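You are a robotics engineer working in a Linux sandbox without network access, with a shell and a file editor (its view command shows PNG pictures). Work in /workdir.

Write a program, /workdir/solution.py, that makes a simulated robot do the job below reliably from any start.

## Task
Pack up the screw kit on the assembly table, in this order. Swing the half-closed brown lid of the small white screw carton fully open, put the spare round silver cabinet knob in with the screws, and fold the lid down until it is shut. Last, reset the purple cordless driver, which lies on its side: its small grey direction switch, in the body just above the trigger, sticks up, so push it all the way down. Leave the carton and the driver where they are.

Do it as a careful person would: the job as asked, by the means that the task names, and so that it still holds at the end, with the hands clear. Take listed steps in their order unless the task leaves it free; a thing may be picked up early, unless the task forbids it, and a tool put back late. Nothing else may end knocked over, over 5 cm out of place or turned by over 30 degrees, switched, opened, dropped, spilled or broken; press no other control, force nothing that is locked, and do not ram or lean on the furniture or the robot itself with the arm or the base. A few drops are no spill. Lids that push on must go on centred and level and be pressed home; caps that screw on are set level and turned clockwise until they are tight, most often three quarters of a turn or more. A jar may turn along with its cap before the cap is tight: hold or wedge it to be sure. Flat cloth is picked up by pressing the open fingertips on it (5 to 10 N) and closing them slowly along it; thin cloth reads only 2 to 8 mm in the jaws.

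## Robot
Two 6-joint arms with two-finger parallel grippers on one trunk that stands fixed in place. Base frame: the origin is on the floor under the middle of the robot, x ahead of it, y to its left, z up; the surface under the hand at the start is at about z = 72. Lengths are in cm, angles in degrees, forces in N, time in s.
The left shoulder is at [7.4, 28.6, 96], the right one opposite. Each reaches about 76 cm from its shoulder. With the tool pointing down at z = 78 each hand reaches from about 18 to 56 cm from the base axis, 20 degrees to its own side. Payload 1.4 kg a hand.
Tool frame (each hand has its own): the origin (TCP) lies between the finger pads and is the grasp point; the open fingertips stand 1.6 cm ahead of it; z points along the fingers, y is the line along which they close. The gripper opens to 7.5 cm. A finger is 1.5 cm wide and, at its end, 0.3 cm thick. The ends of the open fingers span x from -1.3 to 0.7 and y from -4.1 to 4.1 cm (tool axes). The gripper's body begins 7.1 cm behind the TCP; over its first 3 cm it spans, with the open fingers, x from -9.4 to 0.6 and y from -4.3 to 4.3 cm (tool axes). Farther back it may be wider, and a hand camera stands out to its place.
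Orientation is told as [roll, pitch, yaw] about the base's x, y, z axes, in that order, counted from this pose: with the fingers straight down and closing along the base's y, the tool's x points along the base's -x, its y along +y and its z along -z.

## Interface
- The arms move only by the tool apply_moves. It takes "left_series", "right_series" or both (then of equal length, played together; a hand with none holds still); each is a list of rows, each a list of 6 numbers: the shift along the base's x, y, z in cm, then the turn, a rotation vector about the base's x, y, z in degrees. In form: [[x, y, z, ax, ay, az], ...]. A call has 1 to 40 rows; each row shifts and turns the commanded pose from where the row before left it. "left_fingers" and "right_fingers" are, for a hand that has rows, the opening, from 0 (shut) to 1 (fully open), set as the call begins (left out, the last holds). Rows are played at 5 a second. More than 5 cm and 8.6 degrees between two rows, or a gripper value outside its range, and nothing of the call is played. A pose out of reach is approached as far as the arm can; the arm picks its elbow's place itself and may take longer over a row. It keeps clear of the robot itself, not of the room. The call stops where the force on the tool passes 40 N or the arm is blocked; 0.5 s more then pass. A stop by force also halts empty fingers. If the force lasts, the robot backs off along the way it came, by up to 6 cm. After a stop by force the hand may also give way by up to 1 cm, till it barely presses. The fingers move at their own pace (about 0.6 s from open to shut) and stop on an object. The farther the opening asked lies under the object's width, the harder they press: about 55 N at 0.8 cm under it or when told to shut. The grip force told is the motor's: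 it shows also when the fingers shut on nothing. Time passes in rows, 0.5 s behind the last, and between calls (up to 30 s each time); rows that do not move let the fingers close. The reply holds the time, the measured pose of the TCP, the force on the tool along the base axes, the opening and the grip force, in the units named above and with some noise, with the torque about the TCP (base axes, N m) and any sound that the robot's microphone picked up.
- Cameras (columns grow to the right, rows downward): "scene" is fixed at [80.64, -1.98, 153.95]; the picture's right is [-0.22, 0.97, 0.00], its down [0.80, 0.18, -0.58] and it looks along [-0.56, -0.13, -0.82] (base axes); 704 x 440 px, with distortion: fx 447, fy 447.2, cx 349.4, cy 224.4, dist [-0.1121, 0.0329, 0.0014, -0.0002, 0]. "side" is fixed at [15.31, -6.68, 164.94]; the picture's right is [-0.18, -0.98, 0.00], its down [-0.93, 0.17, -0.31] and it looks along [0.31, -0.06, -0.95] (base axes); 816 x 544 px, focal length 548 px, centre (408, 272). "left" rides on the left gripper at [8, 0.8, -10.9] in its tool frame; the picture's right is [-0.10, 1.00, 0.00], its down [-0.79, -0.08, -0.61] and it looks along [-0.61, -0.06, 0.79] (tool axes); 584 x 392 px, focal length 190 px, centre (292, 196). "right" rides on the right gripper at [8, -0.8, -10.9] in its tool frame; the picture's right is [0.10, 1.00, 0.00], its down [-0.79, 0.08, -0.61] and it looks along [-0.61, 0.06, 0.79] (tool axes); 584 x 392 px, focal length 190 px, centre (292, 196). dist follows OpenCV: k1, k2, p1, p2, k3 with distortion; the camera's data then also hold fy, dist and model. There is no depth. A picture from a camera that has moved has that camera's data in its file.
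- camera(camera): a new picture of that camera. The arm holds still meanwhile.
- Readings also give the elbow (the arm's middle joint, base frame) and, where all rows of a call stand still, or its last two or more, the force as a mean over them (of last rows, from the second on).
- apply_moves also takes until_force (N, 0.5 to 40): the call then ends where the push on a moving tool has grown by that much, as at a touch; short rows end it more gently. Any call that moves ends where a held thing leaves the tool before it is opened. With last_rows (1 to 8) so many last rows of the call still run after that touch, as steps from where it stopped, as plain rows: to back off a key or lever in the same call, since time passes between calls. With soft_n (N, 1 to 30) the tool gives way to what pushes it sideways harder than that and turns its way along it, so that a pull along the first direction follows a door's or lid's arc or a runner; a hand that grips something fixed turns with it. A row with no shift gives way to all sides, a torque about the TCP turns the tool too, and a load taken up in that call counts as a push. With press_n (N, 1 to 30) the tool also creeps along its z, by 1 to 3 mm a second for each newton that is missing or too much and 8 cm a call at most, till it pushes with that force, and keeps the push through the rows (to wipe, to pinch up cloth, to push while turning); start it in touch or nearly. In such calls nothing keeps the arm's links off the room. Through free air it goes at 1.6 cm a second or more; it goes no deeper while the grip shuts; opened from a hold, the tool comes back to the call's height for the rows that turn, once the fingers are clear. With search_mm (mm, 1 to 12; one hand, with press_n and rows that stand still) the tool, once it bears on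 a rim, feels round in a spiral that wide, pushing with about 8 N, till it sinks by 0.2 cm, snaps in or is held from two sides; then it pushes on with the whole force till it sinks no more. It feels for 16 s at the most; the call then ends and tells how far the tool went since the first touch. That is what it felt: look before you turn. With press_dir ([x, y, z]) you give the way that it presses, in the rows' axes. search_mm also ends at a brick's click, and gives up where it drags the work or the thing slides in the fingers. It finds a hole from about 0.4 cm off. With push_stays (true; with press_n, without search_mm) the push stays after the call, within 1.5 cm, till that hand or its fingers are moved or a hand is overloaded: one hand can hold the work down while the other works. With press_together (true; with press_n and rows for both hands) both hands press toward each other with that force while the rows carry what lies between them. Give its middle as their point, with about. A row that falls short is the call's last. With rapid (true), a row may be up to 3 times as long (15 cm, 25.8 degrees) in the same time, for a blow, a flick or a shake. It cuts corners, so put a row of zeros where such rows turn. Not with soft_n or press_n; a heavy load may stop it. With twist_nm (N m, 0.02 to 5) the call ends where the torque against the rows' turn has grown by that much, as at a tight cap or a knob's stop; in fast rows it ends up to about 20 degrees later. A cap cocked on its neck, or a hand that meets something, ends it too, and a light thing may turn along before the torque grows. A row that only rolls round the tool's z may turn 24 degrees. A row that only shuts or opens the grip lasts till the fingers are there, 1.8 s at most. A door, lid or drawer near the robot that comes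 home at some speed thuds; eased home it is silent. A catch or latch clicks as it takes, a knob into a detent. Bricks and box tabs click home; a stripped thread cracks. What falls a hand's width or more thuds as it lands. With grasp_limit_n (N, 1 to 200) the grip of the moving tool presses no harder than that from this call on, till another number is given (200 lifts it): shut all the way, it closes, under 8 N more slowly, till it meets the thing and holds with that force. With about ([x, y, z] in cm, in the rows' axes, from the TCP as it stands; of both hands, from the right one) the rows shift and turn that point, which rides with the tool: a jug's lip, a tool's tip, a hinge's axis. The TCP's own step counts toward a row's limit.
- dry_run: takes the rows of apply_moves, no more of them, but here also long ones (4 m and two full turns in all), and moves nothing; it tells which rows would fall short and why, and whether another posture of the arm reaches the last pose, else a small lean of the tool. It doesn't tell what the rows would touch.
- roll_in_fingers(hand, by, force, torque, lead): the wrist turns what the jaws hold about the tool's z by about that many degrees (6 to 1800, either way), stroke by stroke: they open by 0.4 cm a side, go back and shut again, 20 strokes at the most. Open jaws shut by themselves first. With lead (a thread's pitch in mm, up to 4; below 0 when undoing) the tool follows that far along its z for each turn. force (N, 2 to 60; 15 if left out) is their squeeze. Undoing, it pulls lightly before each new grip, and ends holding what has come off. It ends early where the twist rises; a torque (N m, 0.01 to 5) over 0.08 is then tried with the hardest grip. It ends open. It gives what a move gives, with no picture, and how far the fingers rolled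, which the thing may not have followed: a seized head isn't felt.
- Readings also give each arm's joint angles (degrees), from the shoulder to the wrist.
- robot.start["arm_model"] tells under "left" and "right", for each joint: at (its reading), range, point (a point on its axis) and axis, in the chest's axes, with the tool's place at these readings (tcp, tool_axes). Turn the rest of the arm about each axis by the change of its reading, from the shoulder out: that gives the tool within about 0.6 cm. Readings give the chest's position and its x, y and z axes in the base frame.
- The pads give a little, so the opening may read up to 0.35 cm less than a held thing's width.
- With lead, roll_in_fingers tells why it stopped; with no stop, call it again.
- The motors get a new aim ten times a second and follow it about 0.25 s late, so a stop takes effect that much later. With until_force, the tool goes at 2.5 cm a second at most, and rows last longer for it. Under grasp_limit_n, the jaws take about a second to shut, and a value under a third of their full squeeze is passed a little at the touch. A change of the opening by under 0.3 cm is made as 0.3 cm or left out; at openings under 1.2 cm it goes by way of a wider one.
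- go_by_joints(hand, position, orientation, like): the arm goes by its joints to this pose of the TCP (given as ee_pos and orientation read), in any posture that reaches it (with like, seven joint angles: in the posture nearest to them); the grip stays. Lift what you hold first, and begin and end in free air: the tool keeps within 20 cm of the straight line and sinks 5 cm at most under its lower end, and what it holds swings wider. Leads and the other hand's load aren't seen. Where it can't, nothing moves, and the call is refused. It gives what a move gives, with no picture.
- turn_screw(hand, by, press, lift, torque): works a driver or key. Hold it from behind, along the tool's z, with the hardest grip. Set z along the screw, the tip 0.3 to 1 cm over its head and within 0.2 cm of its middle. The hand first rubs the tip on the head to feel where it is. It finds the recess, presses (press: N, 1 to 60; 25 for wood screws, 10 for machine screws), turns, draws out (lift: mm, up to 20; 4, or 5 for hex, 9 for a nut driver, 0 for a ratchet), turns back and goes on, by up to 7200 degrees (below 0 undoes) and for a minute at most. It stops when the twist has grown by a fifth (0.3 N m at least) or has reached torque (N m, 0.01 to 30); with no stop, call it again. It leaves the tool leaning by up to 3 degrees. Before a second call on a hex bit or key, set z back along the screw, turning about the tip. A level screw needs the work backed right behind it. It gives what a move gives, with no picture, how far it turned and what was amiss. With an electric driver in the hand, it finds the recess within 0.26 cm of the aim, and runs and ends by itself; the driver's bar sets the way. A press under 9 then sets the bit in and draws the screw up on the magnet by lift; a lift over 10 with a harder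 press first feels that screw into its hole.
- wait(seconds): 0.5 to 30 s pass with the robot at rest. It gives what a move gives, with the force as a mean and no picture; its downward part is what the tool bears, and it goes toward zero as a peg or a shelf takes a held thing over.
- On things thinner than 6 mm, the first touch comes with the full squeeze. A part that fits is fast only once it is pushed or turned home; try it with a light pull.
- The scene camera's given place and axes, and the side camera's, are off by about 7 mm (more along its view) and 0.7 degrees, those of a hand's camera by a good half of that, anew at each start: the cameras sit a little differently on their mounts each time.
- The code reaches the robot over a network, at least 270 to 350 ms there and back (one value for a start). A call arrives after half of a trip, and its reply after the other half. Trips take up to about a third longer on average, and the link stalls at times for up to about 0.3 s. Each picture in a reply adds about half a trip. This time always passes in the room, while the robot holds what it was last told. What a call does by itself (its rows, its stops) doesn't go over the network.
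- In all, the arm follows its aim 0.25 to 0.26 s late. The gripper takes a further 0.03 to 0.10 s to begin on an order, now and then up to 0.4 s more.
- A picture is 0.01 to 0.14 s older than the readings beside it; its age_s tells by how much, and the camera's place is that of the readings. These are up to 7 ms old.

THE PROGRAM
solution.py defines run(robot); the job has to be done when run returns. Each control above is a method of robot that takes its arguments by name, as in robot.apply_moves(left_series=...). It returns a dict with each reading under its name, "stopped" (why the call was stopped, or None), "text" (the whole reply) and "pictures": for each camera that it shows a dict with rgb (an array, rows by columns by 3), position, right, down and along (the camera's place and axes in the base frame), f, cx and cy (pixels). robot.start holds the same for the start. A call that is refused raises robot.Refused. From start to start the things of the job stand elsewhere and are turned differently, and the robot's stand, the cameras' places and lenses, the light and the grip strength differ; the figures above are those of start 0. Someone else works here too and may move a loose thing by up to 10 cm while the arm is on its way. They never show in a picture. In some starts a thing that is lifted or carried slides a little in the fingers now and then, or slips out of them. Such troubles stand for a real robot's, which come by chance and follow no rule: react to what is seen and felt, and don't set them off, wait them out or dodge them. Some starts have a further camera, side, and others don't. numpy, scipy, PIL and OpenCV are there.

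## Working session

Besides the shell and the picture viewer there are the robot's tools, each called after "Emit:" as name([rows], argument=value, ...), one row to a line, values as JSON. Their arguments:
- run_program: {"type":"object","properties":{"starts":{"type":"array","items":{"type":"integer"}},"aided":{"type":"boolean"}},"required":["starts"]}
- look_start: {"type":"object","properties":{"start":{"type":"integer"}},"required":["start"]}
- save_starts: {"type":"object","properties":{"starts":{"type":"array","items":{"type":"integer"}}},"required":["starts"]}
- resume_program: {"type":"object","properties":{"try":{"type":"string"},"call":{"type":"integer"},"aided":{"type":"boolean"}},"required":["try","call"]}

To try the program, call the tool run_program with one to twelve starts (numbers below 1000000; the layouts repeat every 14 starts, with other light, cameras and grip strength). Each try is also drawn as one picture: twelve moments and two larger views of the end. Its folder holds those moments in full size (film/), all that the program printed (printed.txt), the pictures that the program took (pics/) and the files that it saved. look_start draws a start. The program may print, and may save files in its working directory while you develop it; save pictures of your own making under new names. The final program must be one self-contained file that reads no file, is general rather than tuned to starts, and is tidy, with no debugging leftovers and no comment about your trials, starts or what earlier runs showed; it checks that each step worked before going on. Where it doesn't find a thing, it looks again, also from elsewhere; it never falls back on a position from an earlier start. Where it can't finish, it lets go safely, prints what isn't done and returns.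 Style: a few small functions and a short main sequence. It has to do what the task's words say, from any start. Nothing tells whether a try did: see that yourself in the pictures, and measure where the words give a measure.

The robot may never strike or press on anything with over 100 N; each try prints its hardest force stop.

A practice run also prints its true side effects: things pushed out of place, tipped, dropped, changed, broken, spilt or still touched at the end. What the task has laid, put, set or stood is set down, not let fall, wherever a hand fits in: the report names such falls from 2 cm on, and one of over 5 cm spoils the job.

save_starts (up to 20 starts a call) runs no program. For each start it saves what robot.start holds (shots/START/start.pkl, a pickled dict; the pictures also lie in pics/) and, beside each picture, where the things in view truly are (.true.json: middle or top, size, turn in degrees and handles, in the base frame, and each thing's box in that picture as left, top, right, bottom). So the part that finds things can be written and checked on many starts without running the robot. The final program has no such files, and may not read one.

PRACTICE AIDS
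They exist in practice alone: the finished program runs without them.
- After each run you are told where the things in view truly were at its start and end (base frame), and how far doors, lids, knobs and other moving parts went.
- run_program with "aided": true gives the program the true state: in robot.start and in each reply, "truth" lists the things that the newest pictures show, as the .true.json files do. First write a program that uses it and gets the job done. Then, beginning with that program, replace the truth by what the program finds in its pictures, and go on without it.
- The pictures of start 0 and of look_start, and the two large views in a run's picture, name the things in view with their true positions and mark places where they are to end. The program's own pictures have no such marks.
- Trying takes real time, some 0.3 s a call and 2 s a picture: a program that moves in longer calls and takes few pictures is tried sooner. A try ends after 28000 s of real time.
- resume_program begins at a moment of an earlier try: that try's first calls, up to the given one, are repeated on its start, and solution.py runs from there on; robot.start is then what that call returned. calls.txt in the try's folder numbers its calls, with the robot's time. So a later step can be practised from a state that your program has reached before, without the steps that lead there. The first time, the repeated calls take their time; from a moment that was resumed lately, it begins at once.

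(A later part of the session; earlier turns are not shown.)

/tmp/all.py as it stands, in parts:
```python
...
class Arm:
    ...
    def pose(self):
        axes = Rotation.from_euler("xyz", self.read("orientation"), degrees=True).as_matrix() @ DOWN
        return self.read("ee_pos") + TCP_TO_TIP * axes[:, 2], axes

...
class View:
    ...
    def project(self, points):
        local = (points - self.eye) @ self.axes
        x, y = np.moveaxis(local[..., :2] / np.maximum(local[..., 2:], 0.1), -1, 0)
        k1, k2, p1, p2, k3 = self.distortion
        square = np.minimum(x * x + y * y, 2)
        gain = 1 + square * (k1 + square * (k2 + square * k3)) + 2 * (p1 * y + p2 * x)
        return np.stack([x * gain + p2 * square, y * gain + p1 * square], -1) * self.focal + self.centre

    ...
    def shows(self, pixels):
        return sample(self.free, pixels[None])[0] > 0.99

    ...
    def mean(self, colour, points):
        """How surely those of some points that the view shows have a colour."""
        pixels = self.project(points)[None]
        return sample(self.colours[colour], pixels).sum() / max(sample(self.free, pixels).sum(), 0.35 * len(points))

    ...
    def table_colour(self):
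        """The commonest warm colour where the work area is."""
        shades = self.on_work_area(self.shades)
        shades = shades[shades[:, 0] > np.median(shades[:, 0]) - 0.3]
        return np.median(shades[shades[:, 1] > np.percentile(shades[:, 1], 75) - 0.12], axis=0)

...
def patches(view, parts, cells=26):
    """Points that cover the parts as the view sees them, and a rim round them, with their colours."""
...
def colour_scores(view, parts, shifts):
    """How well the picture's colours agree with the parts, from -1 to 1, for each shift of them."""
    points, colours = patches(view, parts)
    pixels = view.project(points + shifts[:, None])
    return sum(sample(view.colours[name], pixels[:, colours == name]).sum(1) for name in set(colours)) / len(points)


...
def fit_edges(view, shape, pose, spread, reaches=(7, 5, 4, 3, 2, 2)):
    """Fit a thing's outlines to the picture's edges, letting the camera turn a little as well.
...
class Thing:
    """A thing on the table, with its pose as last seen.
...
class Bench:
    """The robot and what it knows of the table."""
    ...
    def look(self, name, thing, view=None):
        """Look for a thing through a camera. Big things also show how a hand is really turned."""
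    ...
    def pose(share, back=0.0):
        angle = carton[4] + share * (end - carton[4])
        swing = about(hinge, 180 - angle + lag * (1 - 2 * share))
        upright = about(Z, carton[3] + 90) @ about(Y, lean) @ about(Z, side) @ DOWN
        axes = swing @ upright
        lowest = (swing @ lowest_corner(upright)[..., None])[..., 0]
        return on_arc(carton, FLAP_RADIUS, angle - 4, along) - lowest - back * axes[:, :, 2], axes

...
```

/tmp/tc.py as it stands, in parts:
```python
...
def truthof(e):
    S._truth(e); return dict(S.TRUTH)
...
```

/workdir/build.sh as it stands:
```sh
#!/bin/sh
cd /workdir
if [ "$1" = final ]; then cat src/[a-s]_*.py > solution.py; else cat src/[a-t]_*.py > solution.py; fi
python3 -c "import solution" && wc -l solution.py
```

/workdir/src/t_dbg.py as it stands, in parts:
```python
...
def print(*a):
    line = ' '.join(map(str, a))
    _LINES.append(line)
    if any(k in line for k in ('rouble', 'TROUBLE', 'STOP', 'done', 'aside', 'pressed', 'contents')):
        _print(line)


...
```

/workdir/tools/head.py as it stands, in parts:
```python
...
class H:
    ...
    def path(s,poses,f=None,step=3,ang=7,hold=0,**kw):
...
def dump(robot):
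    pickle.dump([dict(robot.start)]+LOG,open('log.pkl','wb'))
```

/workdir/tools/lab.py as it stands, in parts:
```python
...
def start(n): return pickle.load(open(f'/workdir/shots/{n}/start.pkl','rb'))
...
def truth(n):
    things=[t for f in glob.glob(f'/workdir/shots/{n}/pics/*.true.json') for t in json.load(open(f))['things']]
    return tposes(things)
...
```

View /workdir/runs/034_start220/film.png

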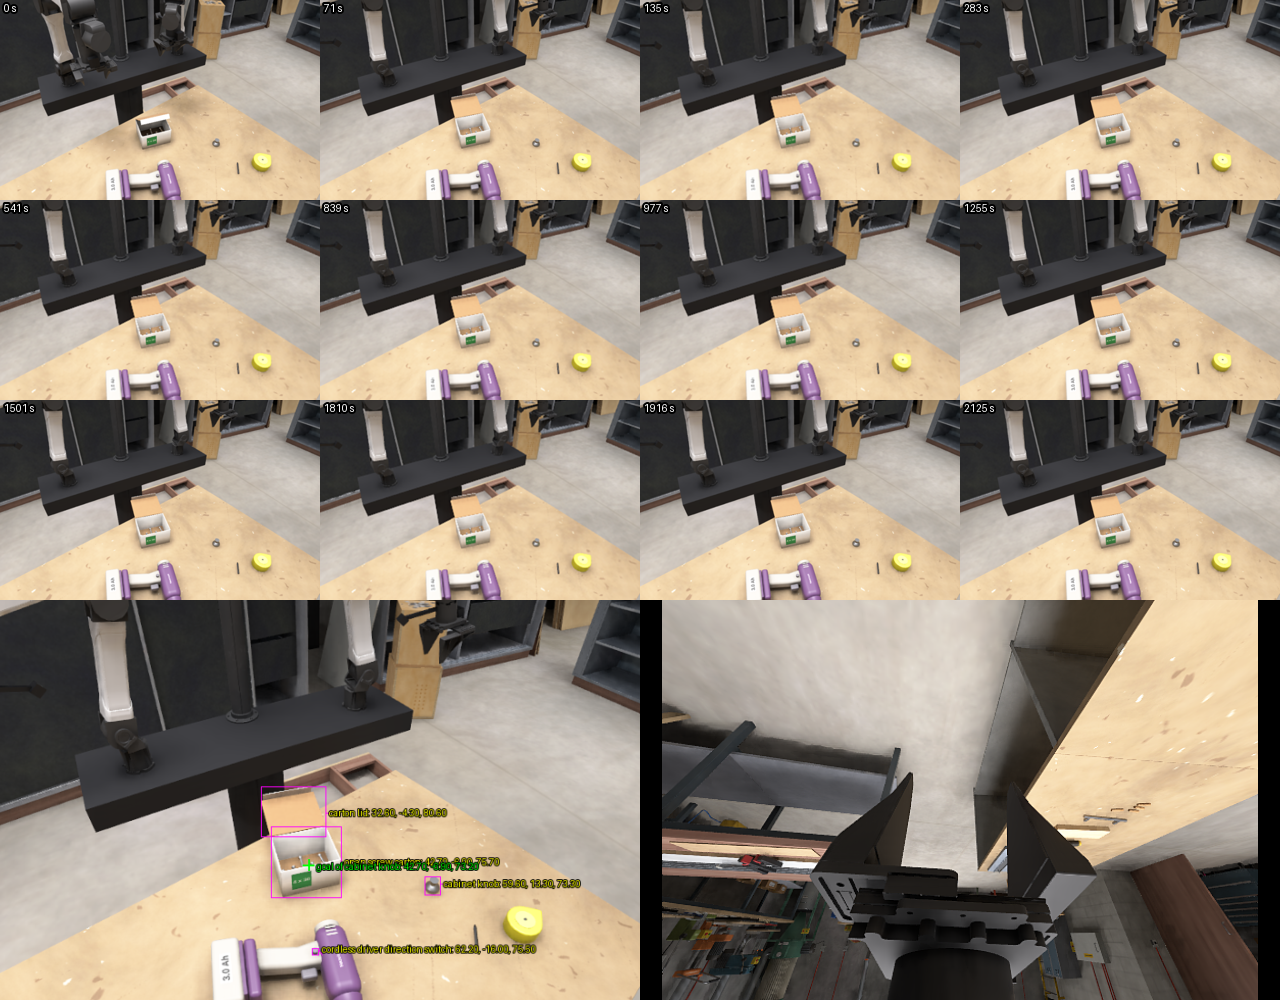

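```bash
cd /workdir && ls runs/034_start220/pics | grep png | head -30 | tr '\n' ' '; cat /tmp/tc.py; cat src/t_dbg.py; ls /tmp/*.py; ls
```

```text
000_left.png 000_right.png 000_scene.png 000_side.png 004_scene.png 005_side.png 008_right.png 021_right.png 024_scene.png 027_right.png 029_right.png 033_scene.png 034_side.png 037_right.png 042_left.png 047_right.png 052_left.png 056_right.png 060_left.png 063_left.png 067_right.png 072_left.png 076_right.png 080_left.png 084_right.png 087_scene.png 089_right.png 091_right.png 094_scene.png 095_side.png import sys,pickle,glob,numpy as np,cv2
sys.path.insert(0,'/workdir'); import solution as S
from scipy.spatial.transform import Rotation
np.set_printoptions(precision=2,suppress=True,linewidth=200)
class R: pass
def truthof(e):
    S._truth(e); return dict(S.TRUTH)
def replay(d):
    L=pickle.load(open(d+'/log.pkl','rb')); r=R(); r.start=L[0]; b=S.Bench(r)
    for i,e in enumerate(L[1:],1):
        name=list(e['pictures'])[0]
        if name in b.hand_cameras:
            hc=b.hand_cameras[name]; arm=hc.arm; tip,axes=e['pose']
            arm.reading={f'{name}_ee_pos':tip-1.6*axes[:,2],f'{name}_orientation':Rotation.from_matrix(axes@S.DOWN).as_euler('xyz',degrees=True),f'{name}_finger_gap':e['gap']}
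            arm.held=np.zeros(3) if e['loaded'] else None; hc.twist=e['twist']; hc.learnt=e['wobble']<2.5
        yield i,e,name,b,b.prepare(name,e['pictures'][name])
if __name__=='__main__':
  out=[]
  for d in sorted(glob.glob('runs/01[2346]_*')):
    for i,e,name,b,v in replay(d):
        if name not in b.hand_cameras: continue
        T=truthof(e); which='knob' if e['tag']=='pick_knob' and 4<e['gap']<6 else 'driver' if 'switch' in e['tag'] else 'carton'
        if which not in T or np.isnan(T[which]).any(): continue
        th=getattr(b,which); b.carton.lid_known=True
        n=v.shows(v.project(S.WORK_AREA)).sum(); own=v.table_colour() if n>10 else b.table_colours[name]
        res=[]
        for tab in (b.table_colours[name],own):
            v.sort_colours(tab); th.last=(0,0,0); th.pose=T[which].copy()
            th.fit(v,th.refine(v,T[which],2.0),S.FURNITURE); res.append(th.last[1])
        out.append((res[0],res[1],n))
        if min(res)<0.6 or abs(res[0]-res[1])>0.12: print(d[5:],i,which,n,own-b.table_colours[name],np.array(res))
  out=np.array(out); print(len(out),out.mean(0),out.min(0))


import pickle, time, traceback
np.set_printoptions(precision=2, suppress=True, linewidth=160)
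LOG, MOVES = [], []
TRUTH = {}
_print, _LINES = print, []


def print(*a):
    line = ' '.join(map(str, a))
    _LINES.append(line)
    if any(k in line for k in ('rouble', 'TROUBLE', 'STOP', 'done', 'aside', 'pressed', 'contents')):
        _print(line)


def _truth(reply):
    T = {t['name']: t for t in reply.get('truth', [])}
    TRUTH.clear()
    if 'open screw carton' in T:
        c = T['open screw carton']
        TRUTH['carton'] = np.array([*c['centre'][:2], 72, c['yaw'] + 180, T.get('carton lid', {}).get('now', np.nan)])
    if 'cabinet knob' in T:
        c = T['cabinet knob']
        TRUTH['knob'] = np.array([*c['centre'][:2], c['foot_top_z'][0], 0, c['tilt']])
    if 'cordless driver direction switch' in T:
        c = T['cordless driver direction switch']
        TRUTH['driver'] = np.array([*c['centre'][:2], 72, -18, c['now']])


class _Robot:
    def __init__(self, robot):
        self._r = robot

    def __getattr__(self, name):
        return getattr(self._r, name)

    def camera(self, camera):
        r = self._r.camera(camera=camera)
        e = dict(r)
        e['tag'] = _STEP[-1]
        b = _BENCH[0]
        for arm in b.arms:
            if arm.name == camera:
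                e['pose'], e['gap'], e['loaded'] = arm.pose, arm.gap, arm.loaded
                e['twist'], e['wobble'] = b.hand_cameras[camera].twist, 2. if b.hand_cameras[camera].learnt else 3.
        e['known'] = {t.name: None if t.pose is None else t.pose.copy() for t in b.things}
        e['lid_known'] = b.carton.lid_known
        LOG.append(e)
        _truth(r)
        return r


_STEP, _BENCH = ['find'], []
_init, _look, _play, _route = Bench.__init__, Bench.look, Arm.play, Arm.route


def _new_init(self, robot):
    _BENCH.append(self)
    if _OLD:
        now, robot.start = robot.start, _OLD
        _init(self, robot)
        for arm in self.arms:
            arm.reading = now
    else:
        _init(self, robot)
    print('cameras', list(self.table_colours))
    if _NO_SIDE:
        self.table_colours.pop('side', None)


def _new_look(self, name, thing, view=None):
    s = _look(self, name, thing, view)
    txt = f"  #{len(LOG)} {name[:5]} {thing.name} "
    if s:
        d = s.pose - TRUTH.get(thing.name, np.full(5, np.nan))
        d[3] = (d[3] + 180) % 360 - 180
        txt += f"{s.pose.round(1)} c{s.colour:.2f} e{s.edges:.2f}" + (f" err {d.round(1)}" if thing.name in TRUTH else "")
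    else:
        txt += f"NOT SEEN {np.array(getattr(thing, 'last', []))}"
    print(txt)
    return s


def _new_play(self, poses, gap=None, rest=0, **options):
    global _DROP
    if _DROP and self.loaded and _STEP[-1] == 'pack_knob' and len(poses) > 6:
        _play(self, poses[:max(1, int(len(poses) * _DROP))])
        _DROP = 0
        _play(self, [], 5, 4)
        _play(self, [], 0, 4)
        return False
    if False and _STEP[-1] in _TRACE and len(poses) > 12 and gap is None and self.gap < 1:
        return all(_new_play(self, poses[i:i + 2]) for i in range(0, len(poses), 2))
    ok = _play(self, poses, gap, rest, **options)
    r = self.reading
    if not ok or 'short' in r['text']:
        print('  STOP', self.name, r['stopped'], '|', [l for l in r['text'].split('\n') if 'short' in l][:1])
    MOVES.append(dict(step=_STEP[-1], arm=self.name, n=len(poses), goal=poses[-1] if poses else None, pose=self.pose, gap=self.gap, F=self.read('ft_force'), t=r['t'], stopped=r['stopped'], joints=self.read('joint angles'), options=options, grip=float(self.read('grasp_force')), text=r['text']))
    if _TRACE and _STEP[-1] in _TRACE and self.pose[0][2] < 92:
        q = self.robot._r.camera(camera=_TRACE_CAM if _TRACE_CAM in self.robot.start['pictures'] else 'scene')
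        T = {t['name']: t for t in q.get('truth', [])}
        c = T.get('open screw carton')
        MOVES[-1]['truth'] = c and (c['centre'], c['yaw'], c['tilt'], T.get('carton lid', {}).get('now'))
    return ok


def _new_route(self, *a):
    return _route(self, *a)


_contents, _bear = Carton.contents, Arm.bear_down


def _new_contents(self, view):
    r = _contents(self, view)
    print(f'   contents {r:.2f}')
    return r


def _new_bear(self, goal, force):
    _bear(self, goal, force)
    print('   pressed', (self.pose[0] - goal[0]) @ about(Z, -18), self.read('ft_force').round(0))


Carton.contents, Arm.bear_down = _new_contents, _new_bear


def _wrap(f):
    def g(*a, **k):
        _STEP.append(f.__name__)
        print(f.__name__, max(a.reading['t'] for a in _BENCH[0].arms))
        try:
            r = f(*a, **k)
            if f.__name__ == 'switch_height':
                print('   height', r, 'true', TRUTH.get('driver', [None] * 5)[4])
            return r
        finally:
            _STEP.pop()
    return g


_ONLY_OPEN, _NO_SIDE, _DROP, _COLLECT = False, False, 0, False
_OLD, _RESUME = None, '/workdir/runs/024_start4'
_TRACE, _TRACE_CAM = (), 'scene'
Bench.__init__, Bench.look, Arm.play, Arm.route = _new_init, _new_look, _new_play, _new_route
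for _n in ('sweep_lid', 'raise_lid', 'pick_knob', 'pack_knob', 'reset_switch', 'move_knob_aside', 'knob_packed', 'set_down', 'let_go', 'switch_height'):
    if _n in globals():
        globals()[_n] = _wrap(globals()[_n])
_run = run
if _COLLECT:
    def _run(robot):
        b = Bench(robot)
        if _OLD:
            b.carton.pose = np.array([40.3, 0.8, 72, 242, 170.])
        survey(b)
        out = []
        for k in range(8):
            try:
                if b.knob.pose is None:
                    b.find(b.knob)
                keep = Arm.attitudes
                if k == 0:
                    A = b.plan(grasping(np.array([64.2, 16.6, 72, 0, 0]), FURNITURE), '')[1][0][1]
                    Arm.attitudes = lambda self, p: A[None] if p[2] < 74 else keep(self, p)
                arm = pick_knob(b)
                Arm.attitudes = keep
                g = arm.gap
                tip, axes = arm.pose
                arm.move([(tip + 3 * Z + 3 * Y, axes), (tip + 3 * Z - 1 * Y, axes), (tip, axes)], 0.5)
                check_hold(arm)
                out.append(f"{b.knob.pose[4]:.0f}:{g:.2f}>{arm.gap:.2f}/{arm.read('grasp_force'):.0f}")
                r = robot._r.camera(camera=arm.name)
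                t = [t for t in r['truth'] if t['name'] == 'cabinet knob']
                if t:
                    print('pressed', b.knob.pose[:3], (t[0]['centre'] - arm.pose[0]) @ arm.pose[1], t[0]['tilt'], arm.read('joint angles'))
                tip, axes = arm.taken_at
                tip = tip + (np.array([64.2, 16.6, 0]) - b.knob.pose[:3]) * [1, 1, 0]
                set_down(b, arm, [(tip - back * axes[:, 2] + 0.1 * Z, axes) for back in (5, 1.5, 0)])
            except Trouble as e:
                out.append(str(e))
                let_go(b)
        print('done', out)
if _ONLY_OPEN:
    def _run(robot):
        b = Bench(robot)
        survey(b)
        push_lid_home(b, LID_OPEN)


def run(robot):
    wrapped = _Robot(robot)
    if len(robot.start['pictures']) < 2:
        old = pickle.load(open(_RESUME + '/log.pkl', 'rb'))[0]
        now = robot.wait(seconds=0.5)
        wrapped.start = {**old, **{k: v for k, v in now.items() if k != 'pictures'}}
        for name in ('left', 'right'):
            wrapped.start['pictures'][name] = robot.camera(camera=name)['pictures'][name] if 0 else old['pictures'][name]
        global _OLD
        _OLD = old
    try:
        _run(wrapped)
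    except Trouble as e:
        print('TROUBLE', e)
    finally:
        pickle.dump([dict(robot.start)] + LOG, open('log.pkl', 'wb'))
        open('debug.txt', 'w').write('\n'.join(_LINES))
        pickle.dump(MOVES, open('moves.pkl', 'wb'))
/tmp/all.py
/tmp/body.py
/tmp/cm.py
/tmp/col.py
/tmp/ctn.py
/tmp/d1.py
/tmp/d2.py
/tmp/d3.py
/tmp/d4.py
/tmp/drv.py
/tmp/eb.py
/tmp/ed.py
/tmp/ev.py
/tmp/ev2.py
/tmp/g9.py
/tmp/in.py
/tmp/ka.py
/tmp/kb.py
/tmp/kd.py
/tmp/knb.py
/tmp/kv.py
/tmp/kz.py
/tmp/la.py
/tmp/lid.py
/tmp/mv.py
/tmp/peg.py
/tmp/pl.py
/tmp/po.py
/tmp/rm.py
/tmp/sh.py
/tmp/sw.py
/tmp/sw2.py
/tmp/sw3.py
/tmp/t.py
/tmp/tc.py
/tmp/tc2.py
/tmp/tk.py
/tmp/vw.py
build.sh
final_v1.py
pics
runs
shots
solution.py
src
start0
tools
view
```

```bash
cd /workdir && python -c "
import cv2,numpy as np
d='runs/034_start220/pics/'
ims=[cv2.resize(cv2.imread(d+n+'.png'),(584,392)) for n in '008_right 021_right 024_scene 027_right 029_right 034_side'.split()]
cv2.imwrite('view/a.png',np.vstack([np.hstack(ims[:3]),np.hstack(ims[3:])]))
"; cat runs/034_start220/pics/021_right.json | head -c 900; echo; cat runs/034_start220/pics/024_scene.json | head -c 900
```

```text
{"position": [30.38, -22.9, 99.71], "right": [0.0069, 0.7831, 0.6219], "down": [0.7899, -0.3857, 0.4769], "along": [0.6133, 0.4878, -0.6212], "f": 190.0, "cx": 292.0, "cy": 196.0, "age_s": 0.042}
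{"position": [93.41, -34.76, 137.92], "right": [0.5095, 0.8605, 0.0], "down": [0.5506, -0.326, -0.7685], "along": [-0.6613, 0.3915, -0.6398], "f": 450.4, "cx": 349.4, "cy": 224.4, "fy": 450.6, "dist": [-0.1121, 0.0329, 0.0014, -0.0002, 0], "model": "radial", "age_s": 0.063}
```

View /workdir/view/a.png

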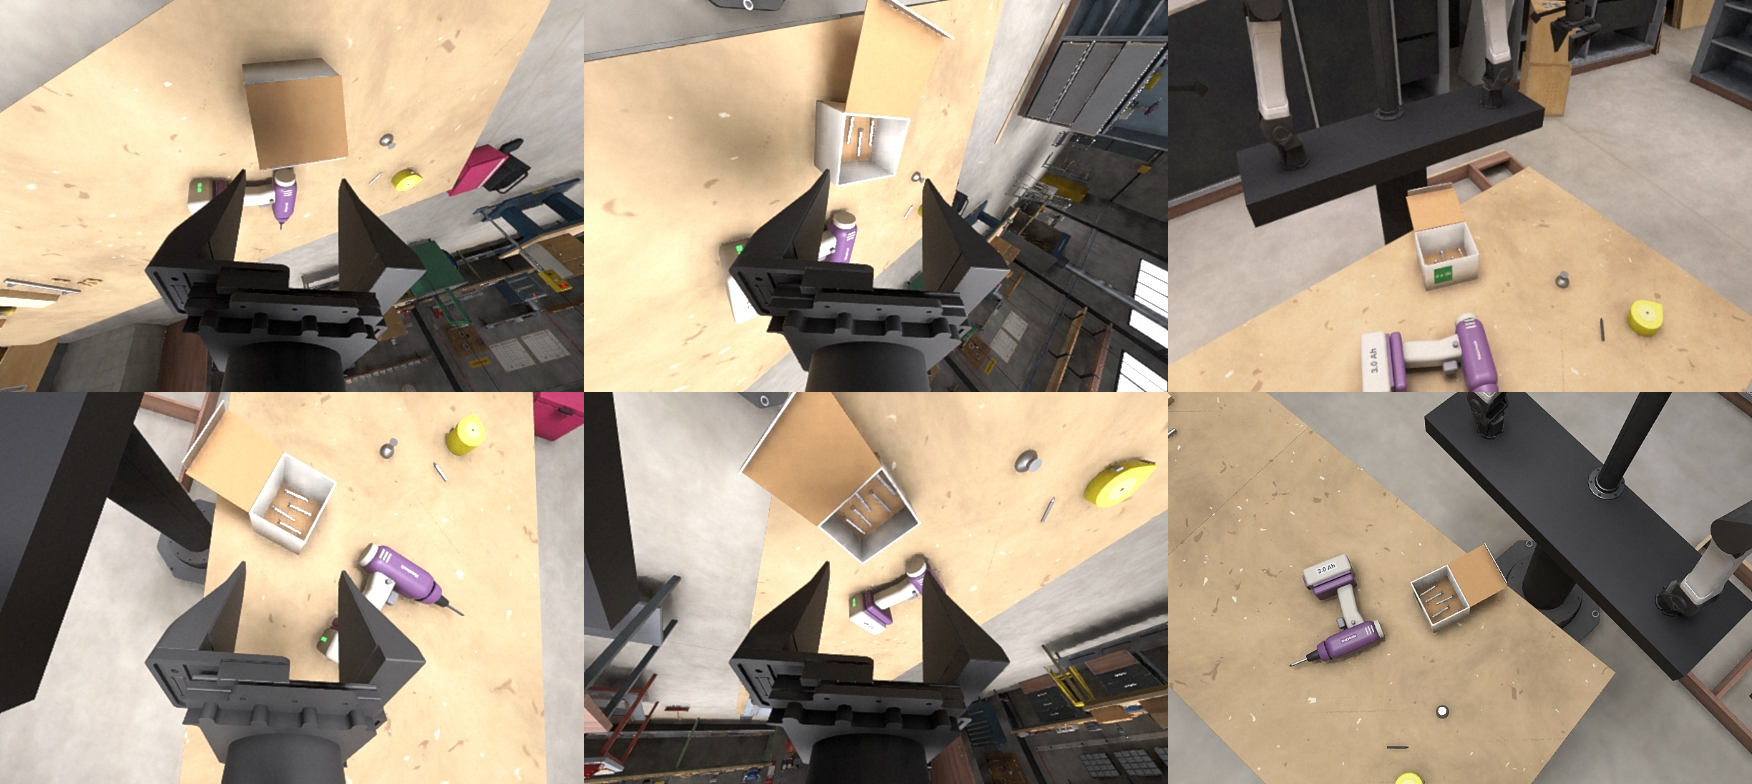

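```bash
cd /workdir && cat > /tmp/rp.py <<'EOF'
"""Offline access to the pictures of any run (no log needed)."""
import sys,glob,json,os,pickle,numpy as np,cv2
sys.path.insert(0,'/workdir'); import solution as S
from scipy.spatial.transform import Rotation
np.set_printoptions(precision=2,suppress=True,linewidth=200)
MOUNT={'left':([8,0.8,-10.9],[[-0.10,1,0],[-0.79,-0.08,-0.61],[-0.61,-0.06,0.79]]),'right':([8,-0.8,-10.9],[[0.10,1,0],[-0.79,0.08,-0.61],[-0.61,0.06,0.79]])}
START=pickle.load(open(sorted(glob.glob('/workdir/shots/*/start.pkl'))[0],'rb'))
for n in MOUNT:
    p=START['pictures'][n]; ax=Rotation.from_euler('xyz',START[n+'_orientation'],degrees=True).as_matrix()@S.DOWN
    MOUNT[n]=((np.array(p['position'])-START[n+'_ee_pos'])@ax,np.array([p['right'],p['down'],p['along']])@ax)
def pic(path):
    p=json.load(open(path[:-4]+'.json')); p['rgb']=cv2.imread(path)[...,::-1].copy(); return p
def reading(name,p,gap=7.5):
    at,loc=MOUNT[name]; ax=Rotation.from_matrix(np.array([p['right'],p['down'],p['along']]).T@loc).as_matrix()
    return {f'{name}_ee_pos':np.array(p['position'])-ax@at,f'{name}_orientation':Rotation.from_matrix(ax@S.DOWN).as_euler('xyz',degrees=True),f'{name}_finger_gap':gap}
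class Fake:
    def __init__(s,d):
        s.d=d; s.start=dict(START); s.start['pictures']={}
        for n in ('scene','side','left','right'):
            if os.path.exists(f'{d}/pics/000_{n}.png'):
                s.start['pictures'][n]=pic(f'{d}/pics/000_{n}.png')
                if n in MOUNT: s.start.update(reading(n,s.start['pictures'][n]))
    def camera(s,camera): return {'pictures':{camera:s.p}}
def view(b,tag,gap=7.5):
    name=tag.split('_')[1]; p=b.robot.p=pic(f'{b.robot.d}/pics/{tag}.png')
    if name in MOUNT: b.hand_cameras[name].arm.reading=reading(name,p,gap)
    return name,b.view(name)
def draw(v,parts):
    im=v.rgb[...,::-1].copy()
    for p in parts: cv2.polylines(im,[cv2.convexHull(v.project(p.corners).astype(np.int32))],True,(0,0,255),1)
    return im
def cmap(v):
    return (np.dstack([v.colours['white'],v.colours['table'],v.colours['brown']])*127+128).astype(np.uint8)
EOF
cat > /tmp/r1.py <<'EOF'
from rp import *
b=S.Bench(Fake('runs/034_start220')); print(b.table_colours)
fit=S.Thing.fit
def nf(self,view,pose):
    p,v,e=S.fit_edges(view,self.shape,pose,[2,2,0.6,5,self.state_spread],self.reaches); parts=self.shape(p)
    sh=v.shows(v.project(S.patches(v,parts)[0])).mean(); c=S.colour_scores(v,parts,np.zeros((1,3)))[0]/max(sh,.4)
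    if self.name=='carton': print('    fit',pose,'->',p,f'shown {sh:.2f} c {c:.2f} e {e:.2f}')
    return fit(self,view,pose)
S.Thing.fit=nf
ims=[]
for tag in '004_scene 005_side 008_right 021_right 024_scene 027_right 029_right 033_scene 034_side 037_right'.split():
    if tag=='008_right': b.carton.lid_known=True
    if tag=='021_right': b.carton.lid_known=False; b.carton.pose[4]=170
    n,v=view(b,tag); print(tag); s=b.look(n,b.carton,v); print('  =>',s and s.pose, Rotation.from_matrix(b.hand_cameras['right'].twist).as_rotvec(degrees=True))
    if tag>'02': ims.append(np.vstack([cv2.resize(x,(438,294)) for x in (draw(s.view if s else v,b.carton.parts),cmap(v))]))
cv2.imwrite('view/a.png',np.hstack(ims[:5]))
EOF
cd /workdir && PYTHONPATH=/tmp python /tmp/r1.py
```

```text
Traceback (most recent call last):
  File "/tmp/r1.py", line 1, in <module>
    from rp import *
  File "/tmp/rp.py", line 2, in <module>
    import sys,glob,json,os,pickle,numpy as np,cv2
ModuleNotFoundError: No module named 'cv2'
```

View /workdir/view/a.png

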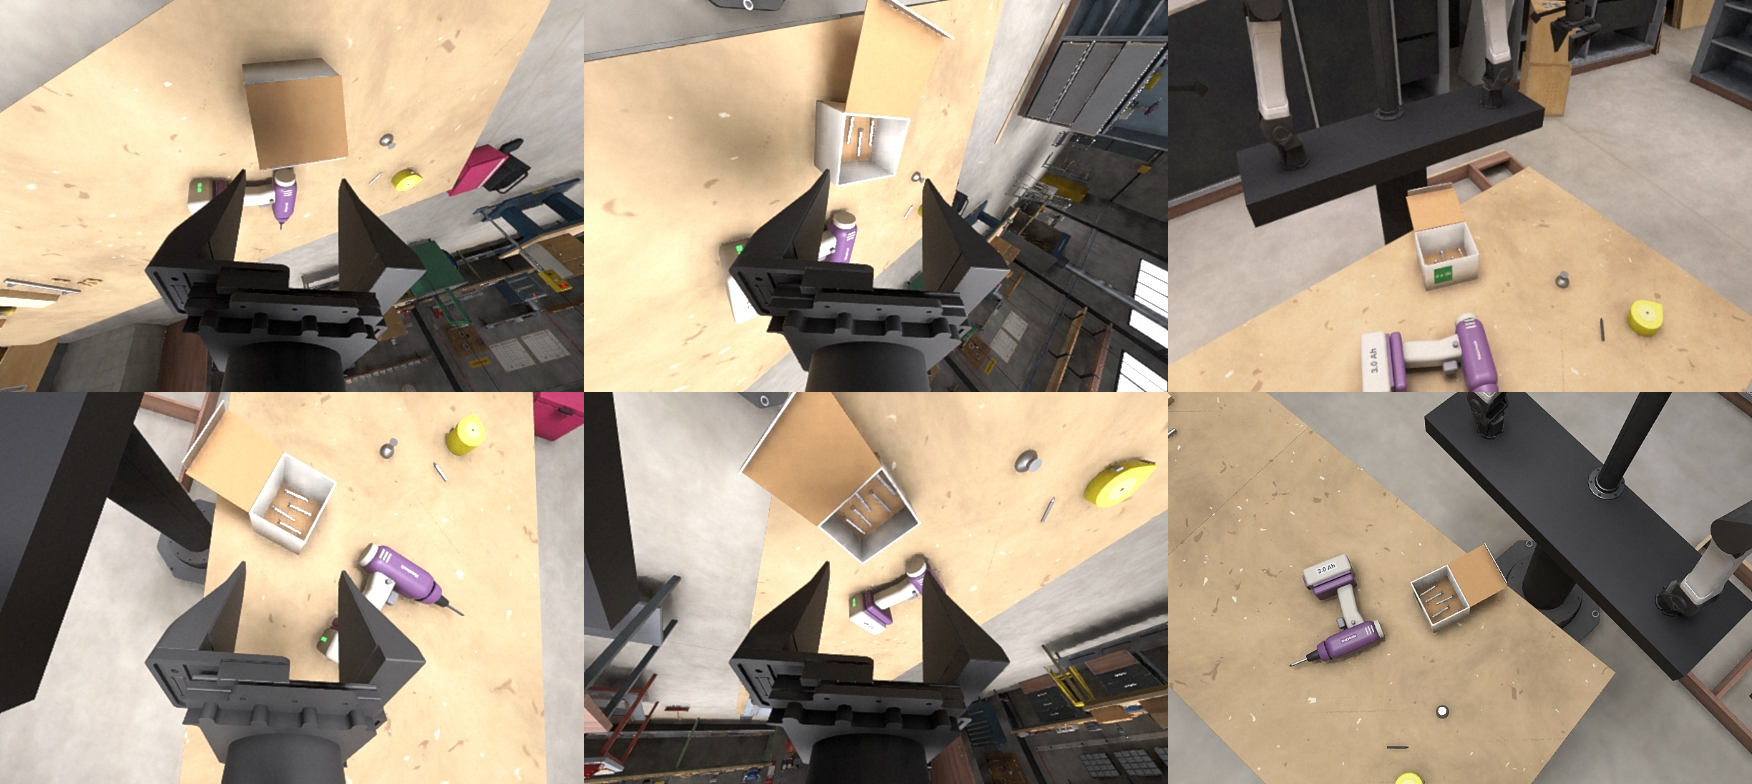

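```bash
cd /workdir && python /tmp/r1.py
```

```text
{'scene': array([ 5.24,  0.4 , -0.03], dtype=float32), 'side': array([ 5.11,  0.35, -0.04], dtype=float32), 'left': array([ 5.24,  0.32, -0.04], dtype=float32), 'right': array([ 5.3 ,  0.34, -0.03], dtype=float32)}
004_scene
  => None [0. 0. 0.]
005_side
    fit [ 43.2   -8.28  72.   347.    40.  ] -> [ 42.86  -7.76  72.17 347.37  39.81] shown 1.00 c 0.82 e 0.92
  => [ 42.86  -7.76  72.17 347.37  39.81] [0. 0. 0.]
008_right
    fit [ 42.86  -7.76  72.17 347.37  39.81] -> [ 41.66  -6.86  71.65 348.24  39.81] shown 1.00 c 0.88 e 0.71
    fit [ 42.56  -7.46  71.57 348.37  39.81] -> [ 42.44  -7.12  71.32 348.92  39.81] shown 1.00 c 0.85 e 0.90
  => [ 42.44  -7.12  71.32 348.92  39.81] [ 1.33  0.46 -0.25]
021_right
    fit [ 42.44  -7.12  71.32 348.92 170.  ] -> [ 42.33  -7.18  71.1  347.12 168.17] shown 0.92 c 0.15 e 0.84
    fit [ 42.32  -6.22  71.32 348.92 105.  ] -> [ 42.92  -6.61  71.22 346.77 102.81] shown 0.97 c 0.34 e 0.64
    fit [ 44.25  -6.91  72.     6.   125.  ] -> [ 44.52  -7.42  71.33   4.55 123.01] shown 0.94 c 0.32 e 0.31
  => None [ 1.33  0.46 -0.25]
024_scene
    fit [ 42.44  -7.12  71.32 348.92 170.  ] -> [ 42.54  -7.64  71.88 345.54 169.55] shown 1.00 c 0.34 e 0.90
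    fit [ 42.44  -7.72  71.32 348.92  45.  ] -> [ 42.22  -7.51  71.68 345.33  43.29] shown 1.00 c 0.43 e 0.79
  => [ 42.22  -7.51  71.68 345.33  43.29] [ 1.33  0.46 -0.25]
027_right
    fit [ 42.22  -7.51  71.68 345.33  43.29] -> [ 41.35  -7.42  70.98 345.18  37.6 ] shown 1.00 c -0.01 e 0.58
    fit [ 41.8   -5.53  71.68 345.33  70.  ] -> [ 42.08  -6.07  72.   345.99  69.83] shown 1.00 c 0.44 e 0.73
  => [ 42.08  -6.07  72.   345.99  69.83] [ 0.88 -1.22 -0.28]
029_right
    fit [ 42.08  -6.07  72.   345.99  69.83] -> [ 42.52  -6.54  71.91 345.69  69.47] shown 0.97 c -0.29 e 0.56
    fit [ 42.71  -7.6   72.   345.99 165.  ] -> [ 42.97  -7.62  71.58 346.2  170.9 ] shown 0.96 c 0.62 e 0.87
  => [ 42.97  -7.62  71.58 346.2  170.9 ] [ 1.29 -2.37 -0.32]
033_scene
    fit [ 42.97  -7.62  71.58 346.2  170.9 ] -> [ 42.64  -7.71  71.88 345.42 169.79] shown 1.00 c 0.34 e 0.88
    fit [ 42.67  -7.8   71.58 349.2   45.  ] -> [ 42.34  -7.61  71.68 345.22  43.25] shown 1.00 c 0.44 e 0.77
  => [ 42.34  -7.61  71.68 345.22  43.25] [ 1.29 -2.37 -0.32]
034_side
    fit [ 42.34  -7.61  71.68 345.22  43.25] -> [ 42.41  -7.16  71.57 345.12  42.71] shown 1.00 c 0.04 e 0.71
    fit [ 42.76  -8.39  71.68 345.22 170.  ] -> [ 41.59  -7.96  71.99 345.31 169.7 ] shown 1.00 c 0.44 e 0.89
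  => [ 41.59  -7.96  71.99 345.31 169.7 ] [ 1.29 -2.37 -0.32]
037_right
    fit [ 41.59  -7.96  71.99 345.31 169.7 ] -> [ 42.8   -7.71  71.34 345.68 169.8 ] shown 0.76 c 0.61 e 0.80
    fit [ 42.97  -7.84  71.99 343.31 170.  ] -> [ 42.74  -7.84  71.59 345.59 169.81] shown 0.77 c 0.67 e 0.85
  => [ 42.74  -7.84  71.59 345.59 169.81] [ 1.07 -2.02 -0.68]
```

View /workdir/view/a.png

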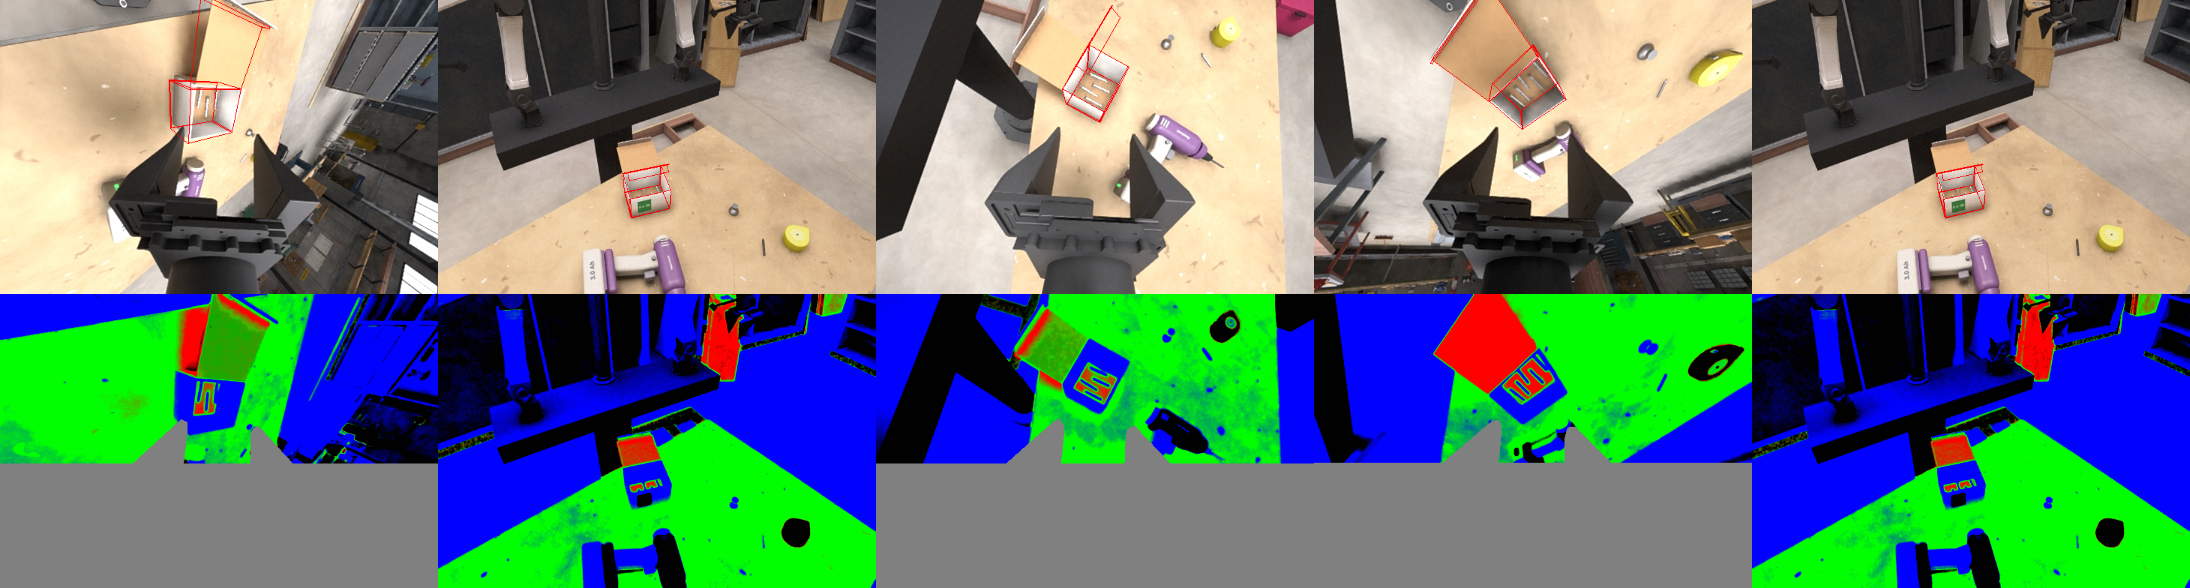

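```bash
cd /workdir && ls runs/*/log.pkl | wc -l && ls -d runs/* | sed 's/runs\///' | tr '\n' ' ' && du -sh runs shots && ls shots | tr '\n' ' ' && python - <<'EOF'
import pickle,glob
L=pickle.load(open('/workdir/runs/032_start207/log.pkl','rb'))
print(len(L)); print([ (k,type(v).__name__) for k,v in L[3].items()]); print(L[3]['truth'][:2])
EOF
```

```text
80
002_start0 003_start0 004_start0 005_start0 006_start0 007_start1 007_start3 007_start6 007_start8 008_start0 009_start0 010_start0 010_start1 010_start10 010_start12 010_start19 010_start7 011_start13 011_start15 011_start16 011_start7 012_start1 012_start11 012_start9 013_start1 013_start11 013_start9 014_start9 015_start9 016_start100 016_start101 016_start102 016_start103 016_start98 017_start104 017_start105 017_start106 017_start108 017_start110 017_start111 018_start106 018_start108 019_start108 020_start106 020_start108 020_start11 021_start100 021_start103 021_start108 021_start11 022_start100 022_start103 022_start108 022_start11 023_start112 023_start115 023_start124 024_start103 024_start11 024_start4 024_start5 025_start4 026_start18 026_start4 027_start4 028_start3 028_start4 029_start2 029_start3 030_start200 030_start201 030_start202 030_start203 030_start204 030_start205 030_start206 031_start204 032_start203 032_start204 032_start207 032_start208 032_start209 032_start210 033_start211 033_start212 033_start213 033_start214 033_start215 033_start216 033_start217 034_start218 034_start219 034_start220 034_start221 034_start222 034_start223 034_start224 2.7G	runs
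102M	shots
0 1 10 11 12 13 14 15 16 17 18 19 2 3 4 5 6 7 8 9 16
[('stopped', 'NoneType'), ('text', 'str'), ('taken', 'str'), ('truth', 'list'), ('pictures', 'dict'), ('tag', 'str'), ('pose', 'tuple'), ('gap', 'float'), ('loaded', 'bool'), ('twist', 'ndarray'), ('wobble', 'float'), ('known', 'dict'), ('lid_known', 'bool')]
[{'name': 'carton lid', 'centre': [54.4, -9.9, 80.6], 'handles': [[58.5, -9.1, 81.3]], 'moves': 'turns', 'axis': [-0.21, 0.98, 0.0], 'pivot': [49.1, -11.1, 79.6], 'now': 170.0, 'shut_open': [0.0, 170.0]}, {'name': 'cabinet knob', 'centre': [46.5, 8.3, 73.3], 'size': [3.2, 3.2, 2.7], 'yaw': 146.0, 'tilt': 0, 'foot_top_z': [72.0, 74.7]}]
```

```bash
cd /workdir && cat > /tmp/r2.py <<'EOF'
from rp import *
b=S.Bench(Fake('runs/034_start220'))
for tag,pts in (('021_right',[(310,70),(300,100),(335,140),(200,120),(130,60),(250,70),(380,60),(150,130)]),('027_right',[(240,70),(220,60),(350,130),(400,20),(230,150),(480,140)]),('029_right',[(230,70),(260,60),(400,60),(350,130),(200,150)]),('024_scene',[(320,240),(420,280),(250,330),(500,330)])):
    n,v=view(b,tag); print(tag,b.table_colours[n],v.table_colour())
    for x,y in pts: print('  ',(x,y),v.rgb[y-2:y+3,x-2:x+3].mean((0,1)).round(),v.shades[y-2:y+3,x-2:x+3].mean((0,1)))
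EOF
python /tmp/r2.py
```

```text
021_right [ 5.3   0.34 -0.03] [ 5.43  0.31 -0.06]
   (310, 70) [254. 230. 171.] [ 5.42  0.4  -0.09]
   (300, 100) [255. 230. 170.] [ 5.41  0.4  -0.09]
   (335, 140) [254. 241. 195.] [ 5.47  0.28 -0.06]
   (200, 120) [214. 184. 147.] [ 5.23  0.36 -0.03]
   (130, 60) [228. 197. 161.] [ 5.31  0.34 -0.03]
   (250, 70) [131.  98.  69.] [ 4.64  0.59 -0.03]
   (380, 60) [255. 226. 180.] [ 5.42  0.34 -0.05]
   (150, 130) [184. 157. 123.] [ 5.08  0.38 -0.04]
027_right [ 5.3   0.34 -0.03] [ 5.44  0.3  -0.06]
   (240, 70) [254. 226. 168.] [ 5.4   0.4  -0.09]
   (220, 60) [254. 222. 165.] [ 5.39  0.41 -0.08]
   (350, 130) [254. 242. 195.] [ 5.48  0.29 -0.06]
   (400, 20) [254. 236. 192.] [ 5.46  0.28 -0.06]
   (230, 150) [254. 241. 195.] [ 5.48  0.29 -0.06]
   (480, 140) [254. 236. 190.] [ 5.45  0.29 -0.06]
029_right [ 5.3   0.34 -0.03] [ 5.42  0.32 -0.04]
   (230, 70) [206. 161. 114.] [ 5.1   0.56 -0.05]
   (260, 60) [206. 161. 114.] [ 5.1   0.56 -0.04]
   (400, 60) [254. 224. 180.] [ 5.42  0.33 -0.04]
   (350, 130) [251. 219. 175.] [ 5.4   0.35 -0.04]
   (200, 150) [254. 232. 188.] [ 5.44  0.29 -0.06]
024_scene [ 5.24  0.4  -0.03] [ 5.26  0.39 -0.04]
   (320, 240) [236. 186. 134.] [ 5.24  0.54 -0.04]
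   (420, 280) [215. 180. 141.] [ 5.21  0.4  -0.03]
   (250, 330) [241. 213. 175.] [ 5.37  0.31 -0.04]
   (500, 330) [230. 198. 156.] [ 5.3   0.37 -0.04]
```

```bash
cd /workdir && ./build.sh && cat > /tmp/ds.py <<'EOF'
"""Build a compact data set of carton pictures with truth."""
from rp import *
import tc
out=[]
for d in sorted(glob.glob('runs/0[123]*')):
    if not os.path.exists(d+'/log.pkl'): continue
    try:
        L=pickle.load(open(d+'/log.pkl','rb'))
        if 'truth' not in L[0] or len(L[0]['pictures'])<3: continue
        items=[]
        for i,e in enumerate(L[1:],1):
            T=tc.truthof(e); name=list(e['pictures'])[0]
            if 'known' not in e or (name in MOUNT and 'twist' not in e): continue
            items.append(dict(i=i,name=name,pic=e['pictures'][name],T=T,tag=e['tag'],known=e['known'],lid_known=e.get('lid_known'),**{k:e.get(k) for k in('pose','gap','loaded','twist','wobble')}))
        if items:
            os.makedirs('/tmp/ds',exist_ok=True)
            pickle.dump((L[0],items),open('/tmp/ds/'+d[5:]+'.pkl','wb')); print(d[5:],len(items),end='; ')
    except Exception as x: print(d,repr(x))
EOF
python /tmp/ds.py; df -h /tmp | tail -1; du -sh /tmp/ds
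```

```text
1548 solution.py
010_start0 5; 010_start1 7; 010_start10 5; 010_start12 5; 010_start19 9; 010_start7 11; 011_start13 5; 011_start15 5; 011_start16 5; 011_start7 5; 012_start1 21; 012_start11 18; 012_start9 48; 013_start1 13; 013_start11 15; 013_start9 26; 014_start9 19; 016_start100 13; 016_start101 17; 016_start102 23; 016_start103 15; 016_start98 13; 017_start104 14; 017_start105 14; 017_start106 15; 017_start108 15; 017_start110 15; 017_start111 14; 018_start106 17; 018_start108 15; 019_start108 4; 020_start106 3; 020_start108 4; 020_start11 4; 021_start100 9; 021_start103 1; 021_start108 1; 021_start11 1; 022_start100 19; 022_start103 98; 022_start108 22; 022_start11 62; 023_start112 4; 023_start115 45; 023_start124 37; 024_start103 78; 024_start11 31; 024_start4 22; 024_start5 21; 025_start4 19; 026_start18 10; 026_start4 10; 028_start3 12; 028_start4 11; 029_start2 11; 029_start3 13; 031_start204 7; 032_start203 25; 032_start204 14; 032_start207 15; 032_start208 14; 032_start209 13; 032_start210 14; /dev/vda        252G  5.2G   76G   7% /
983M	/tmp/ds
```

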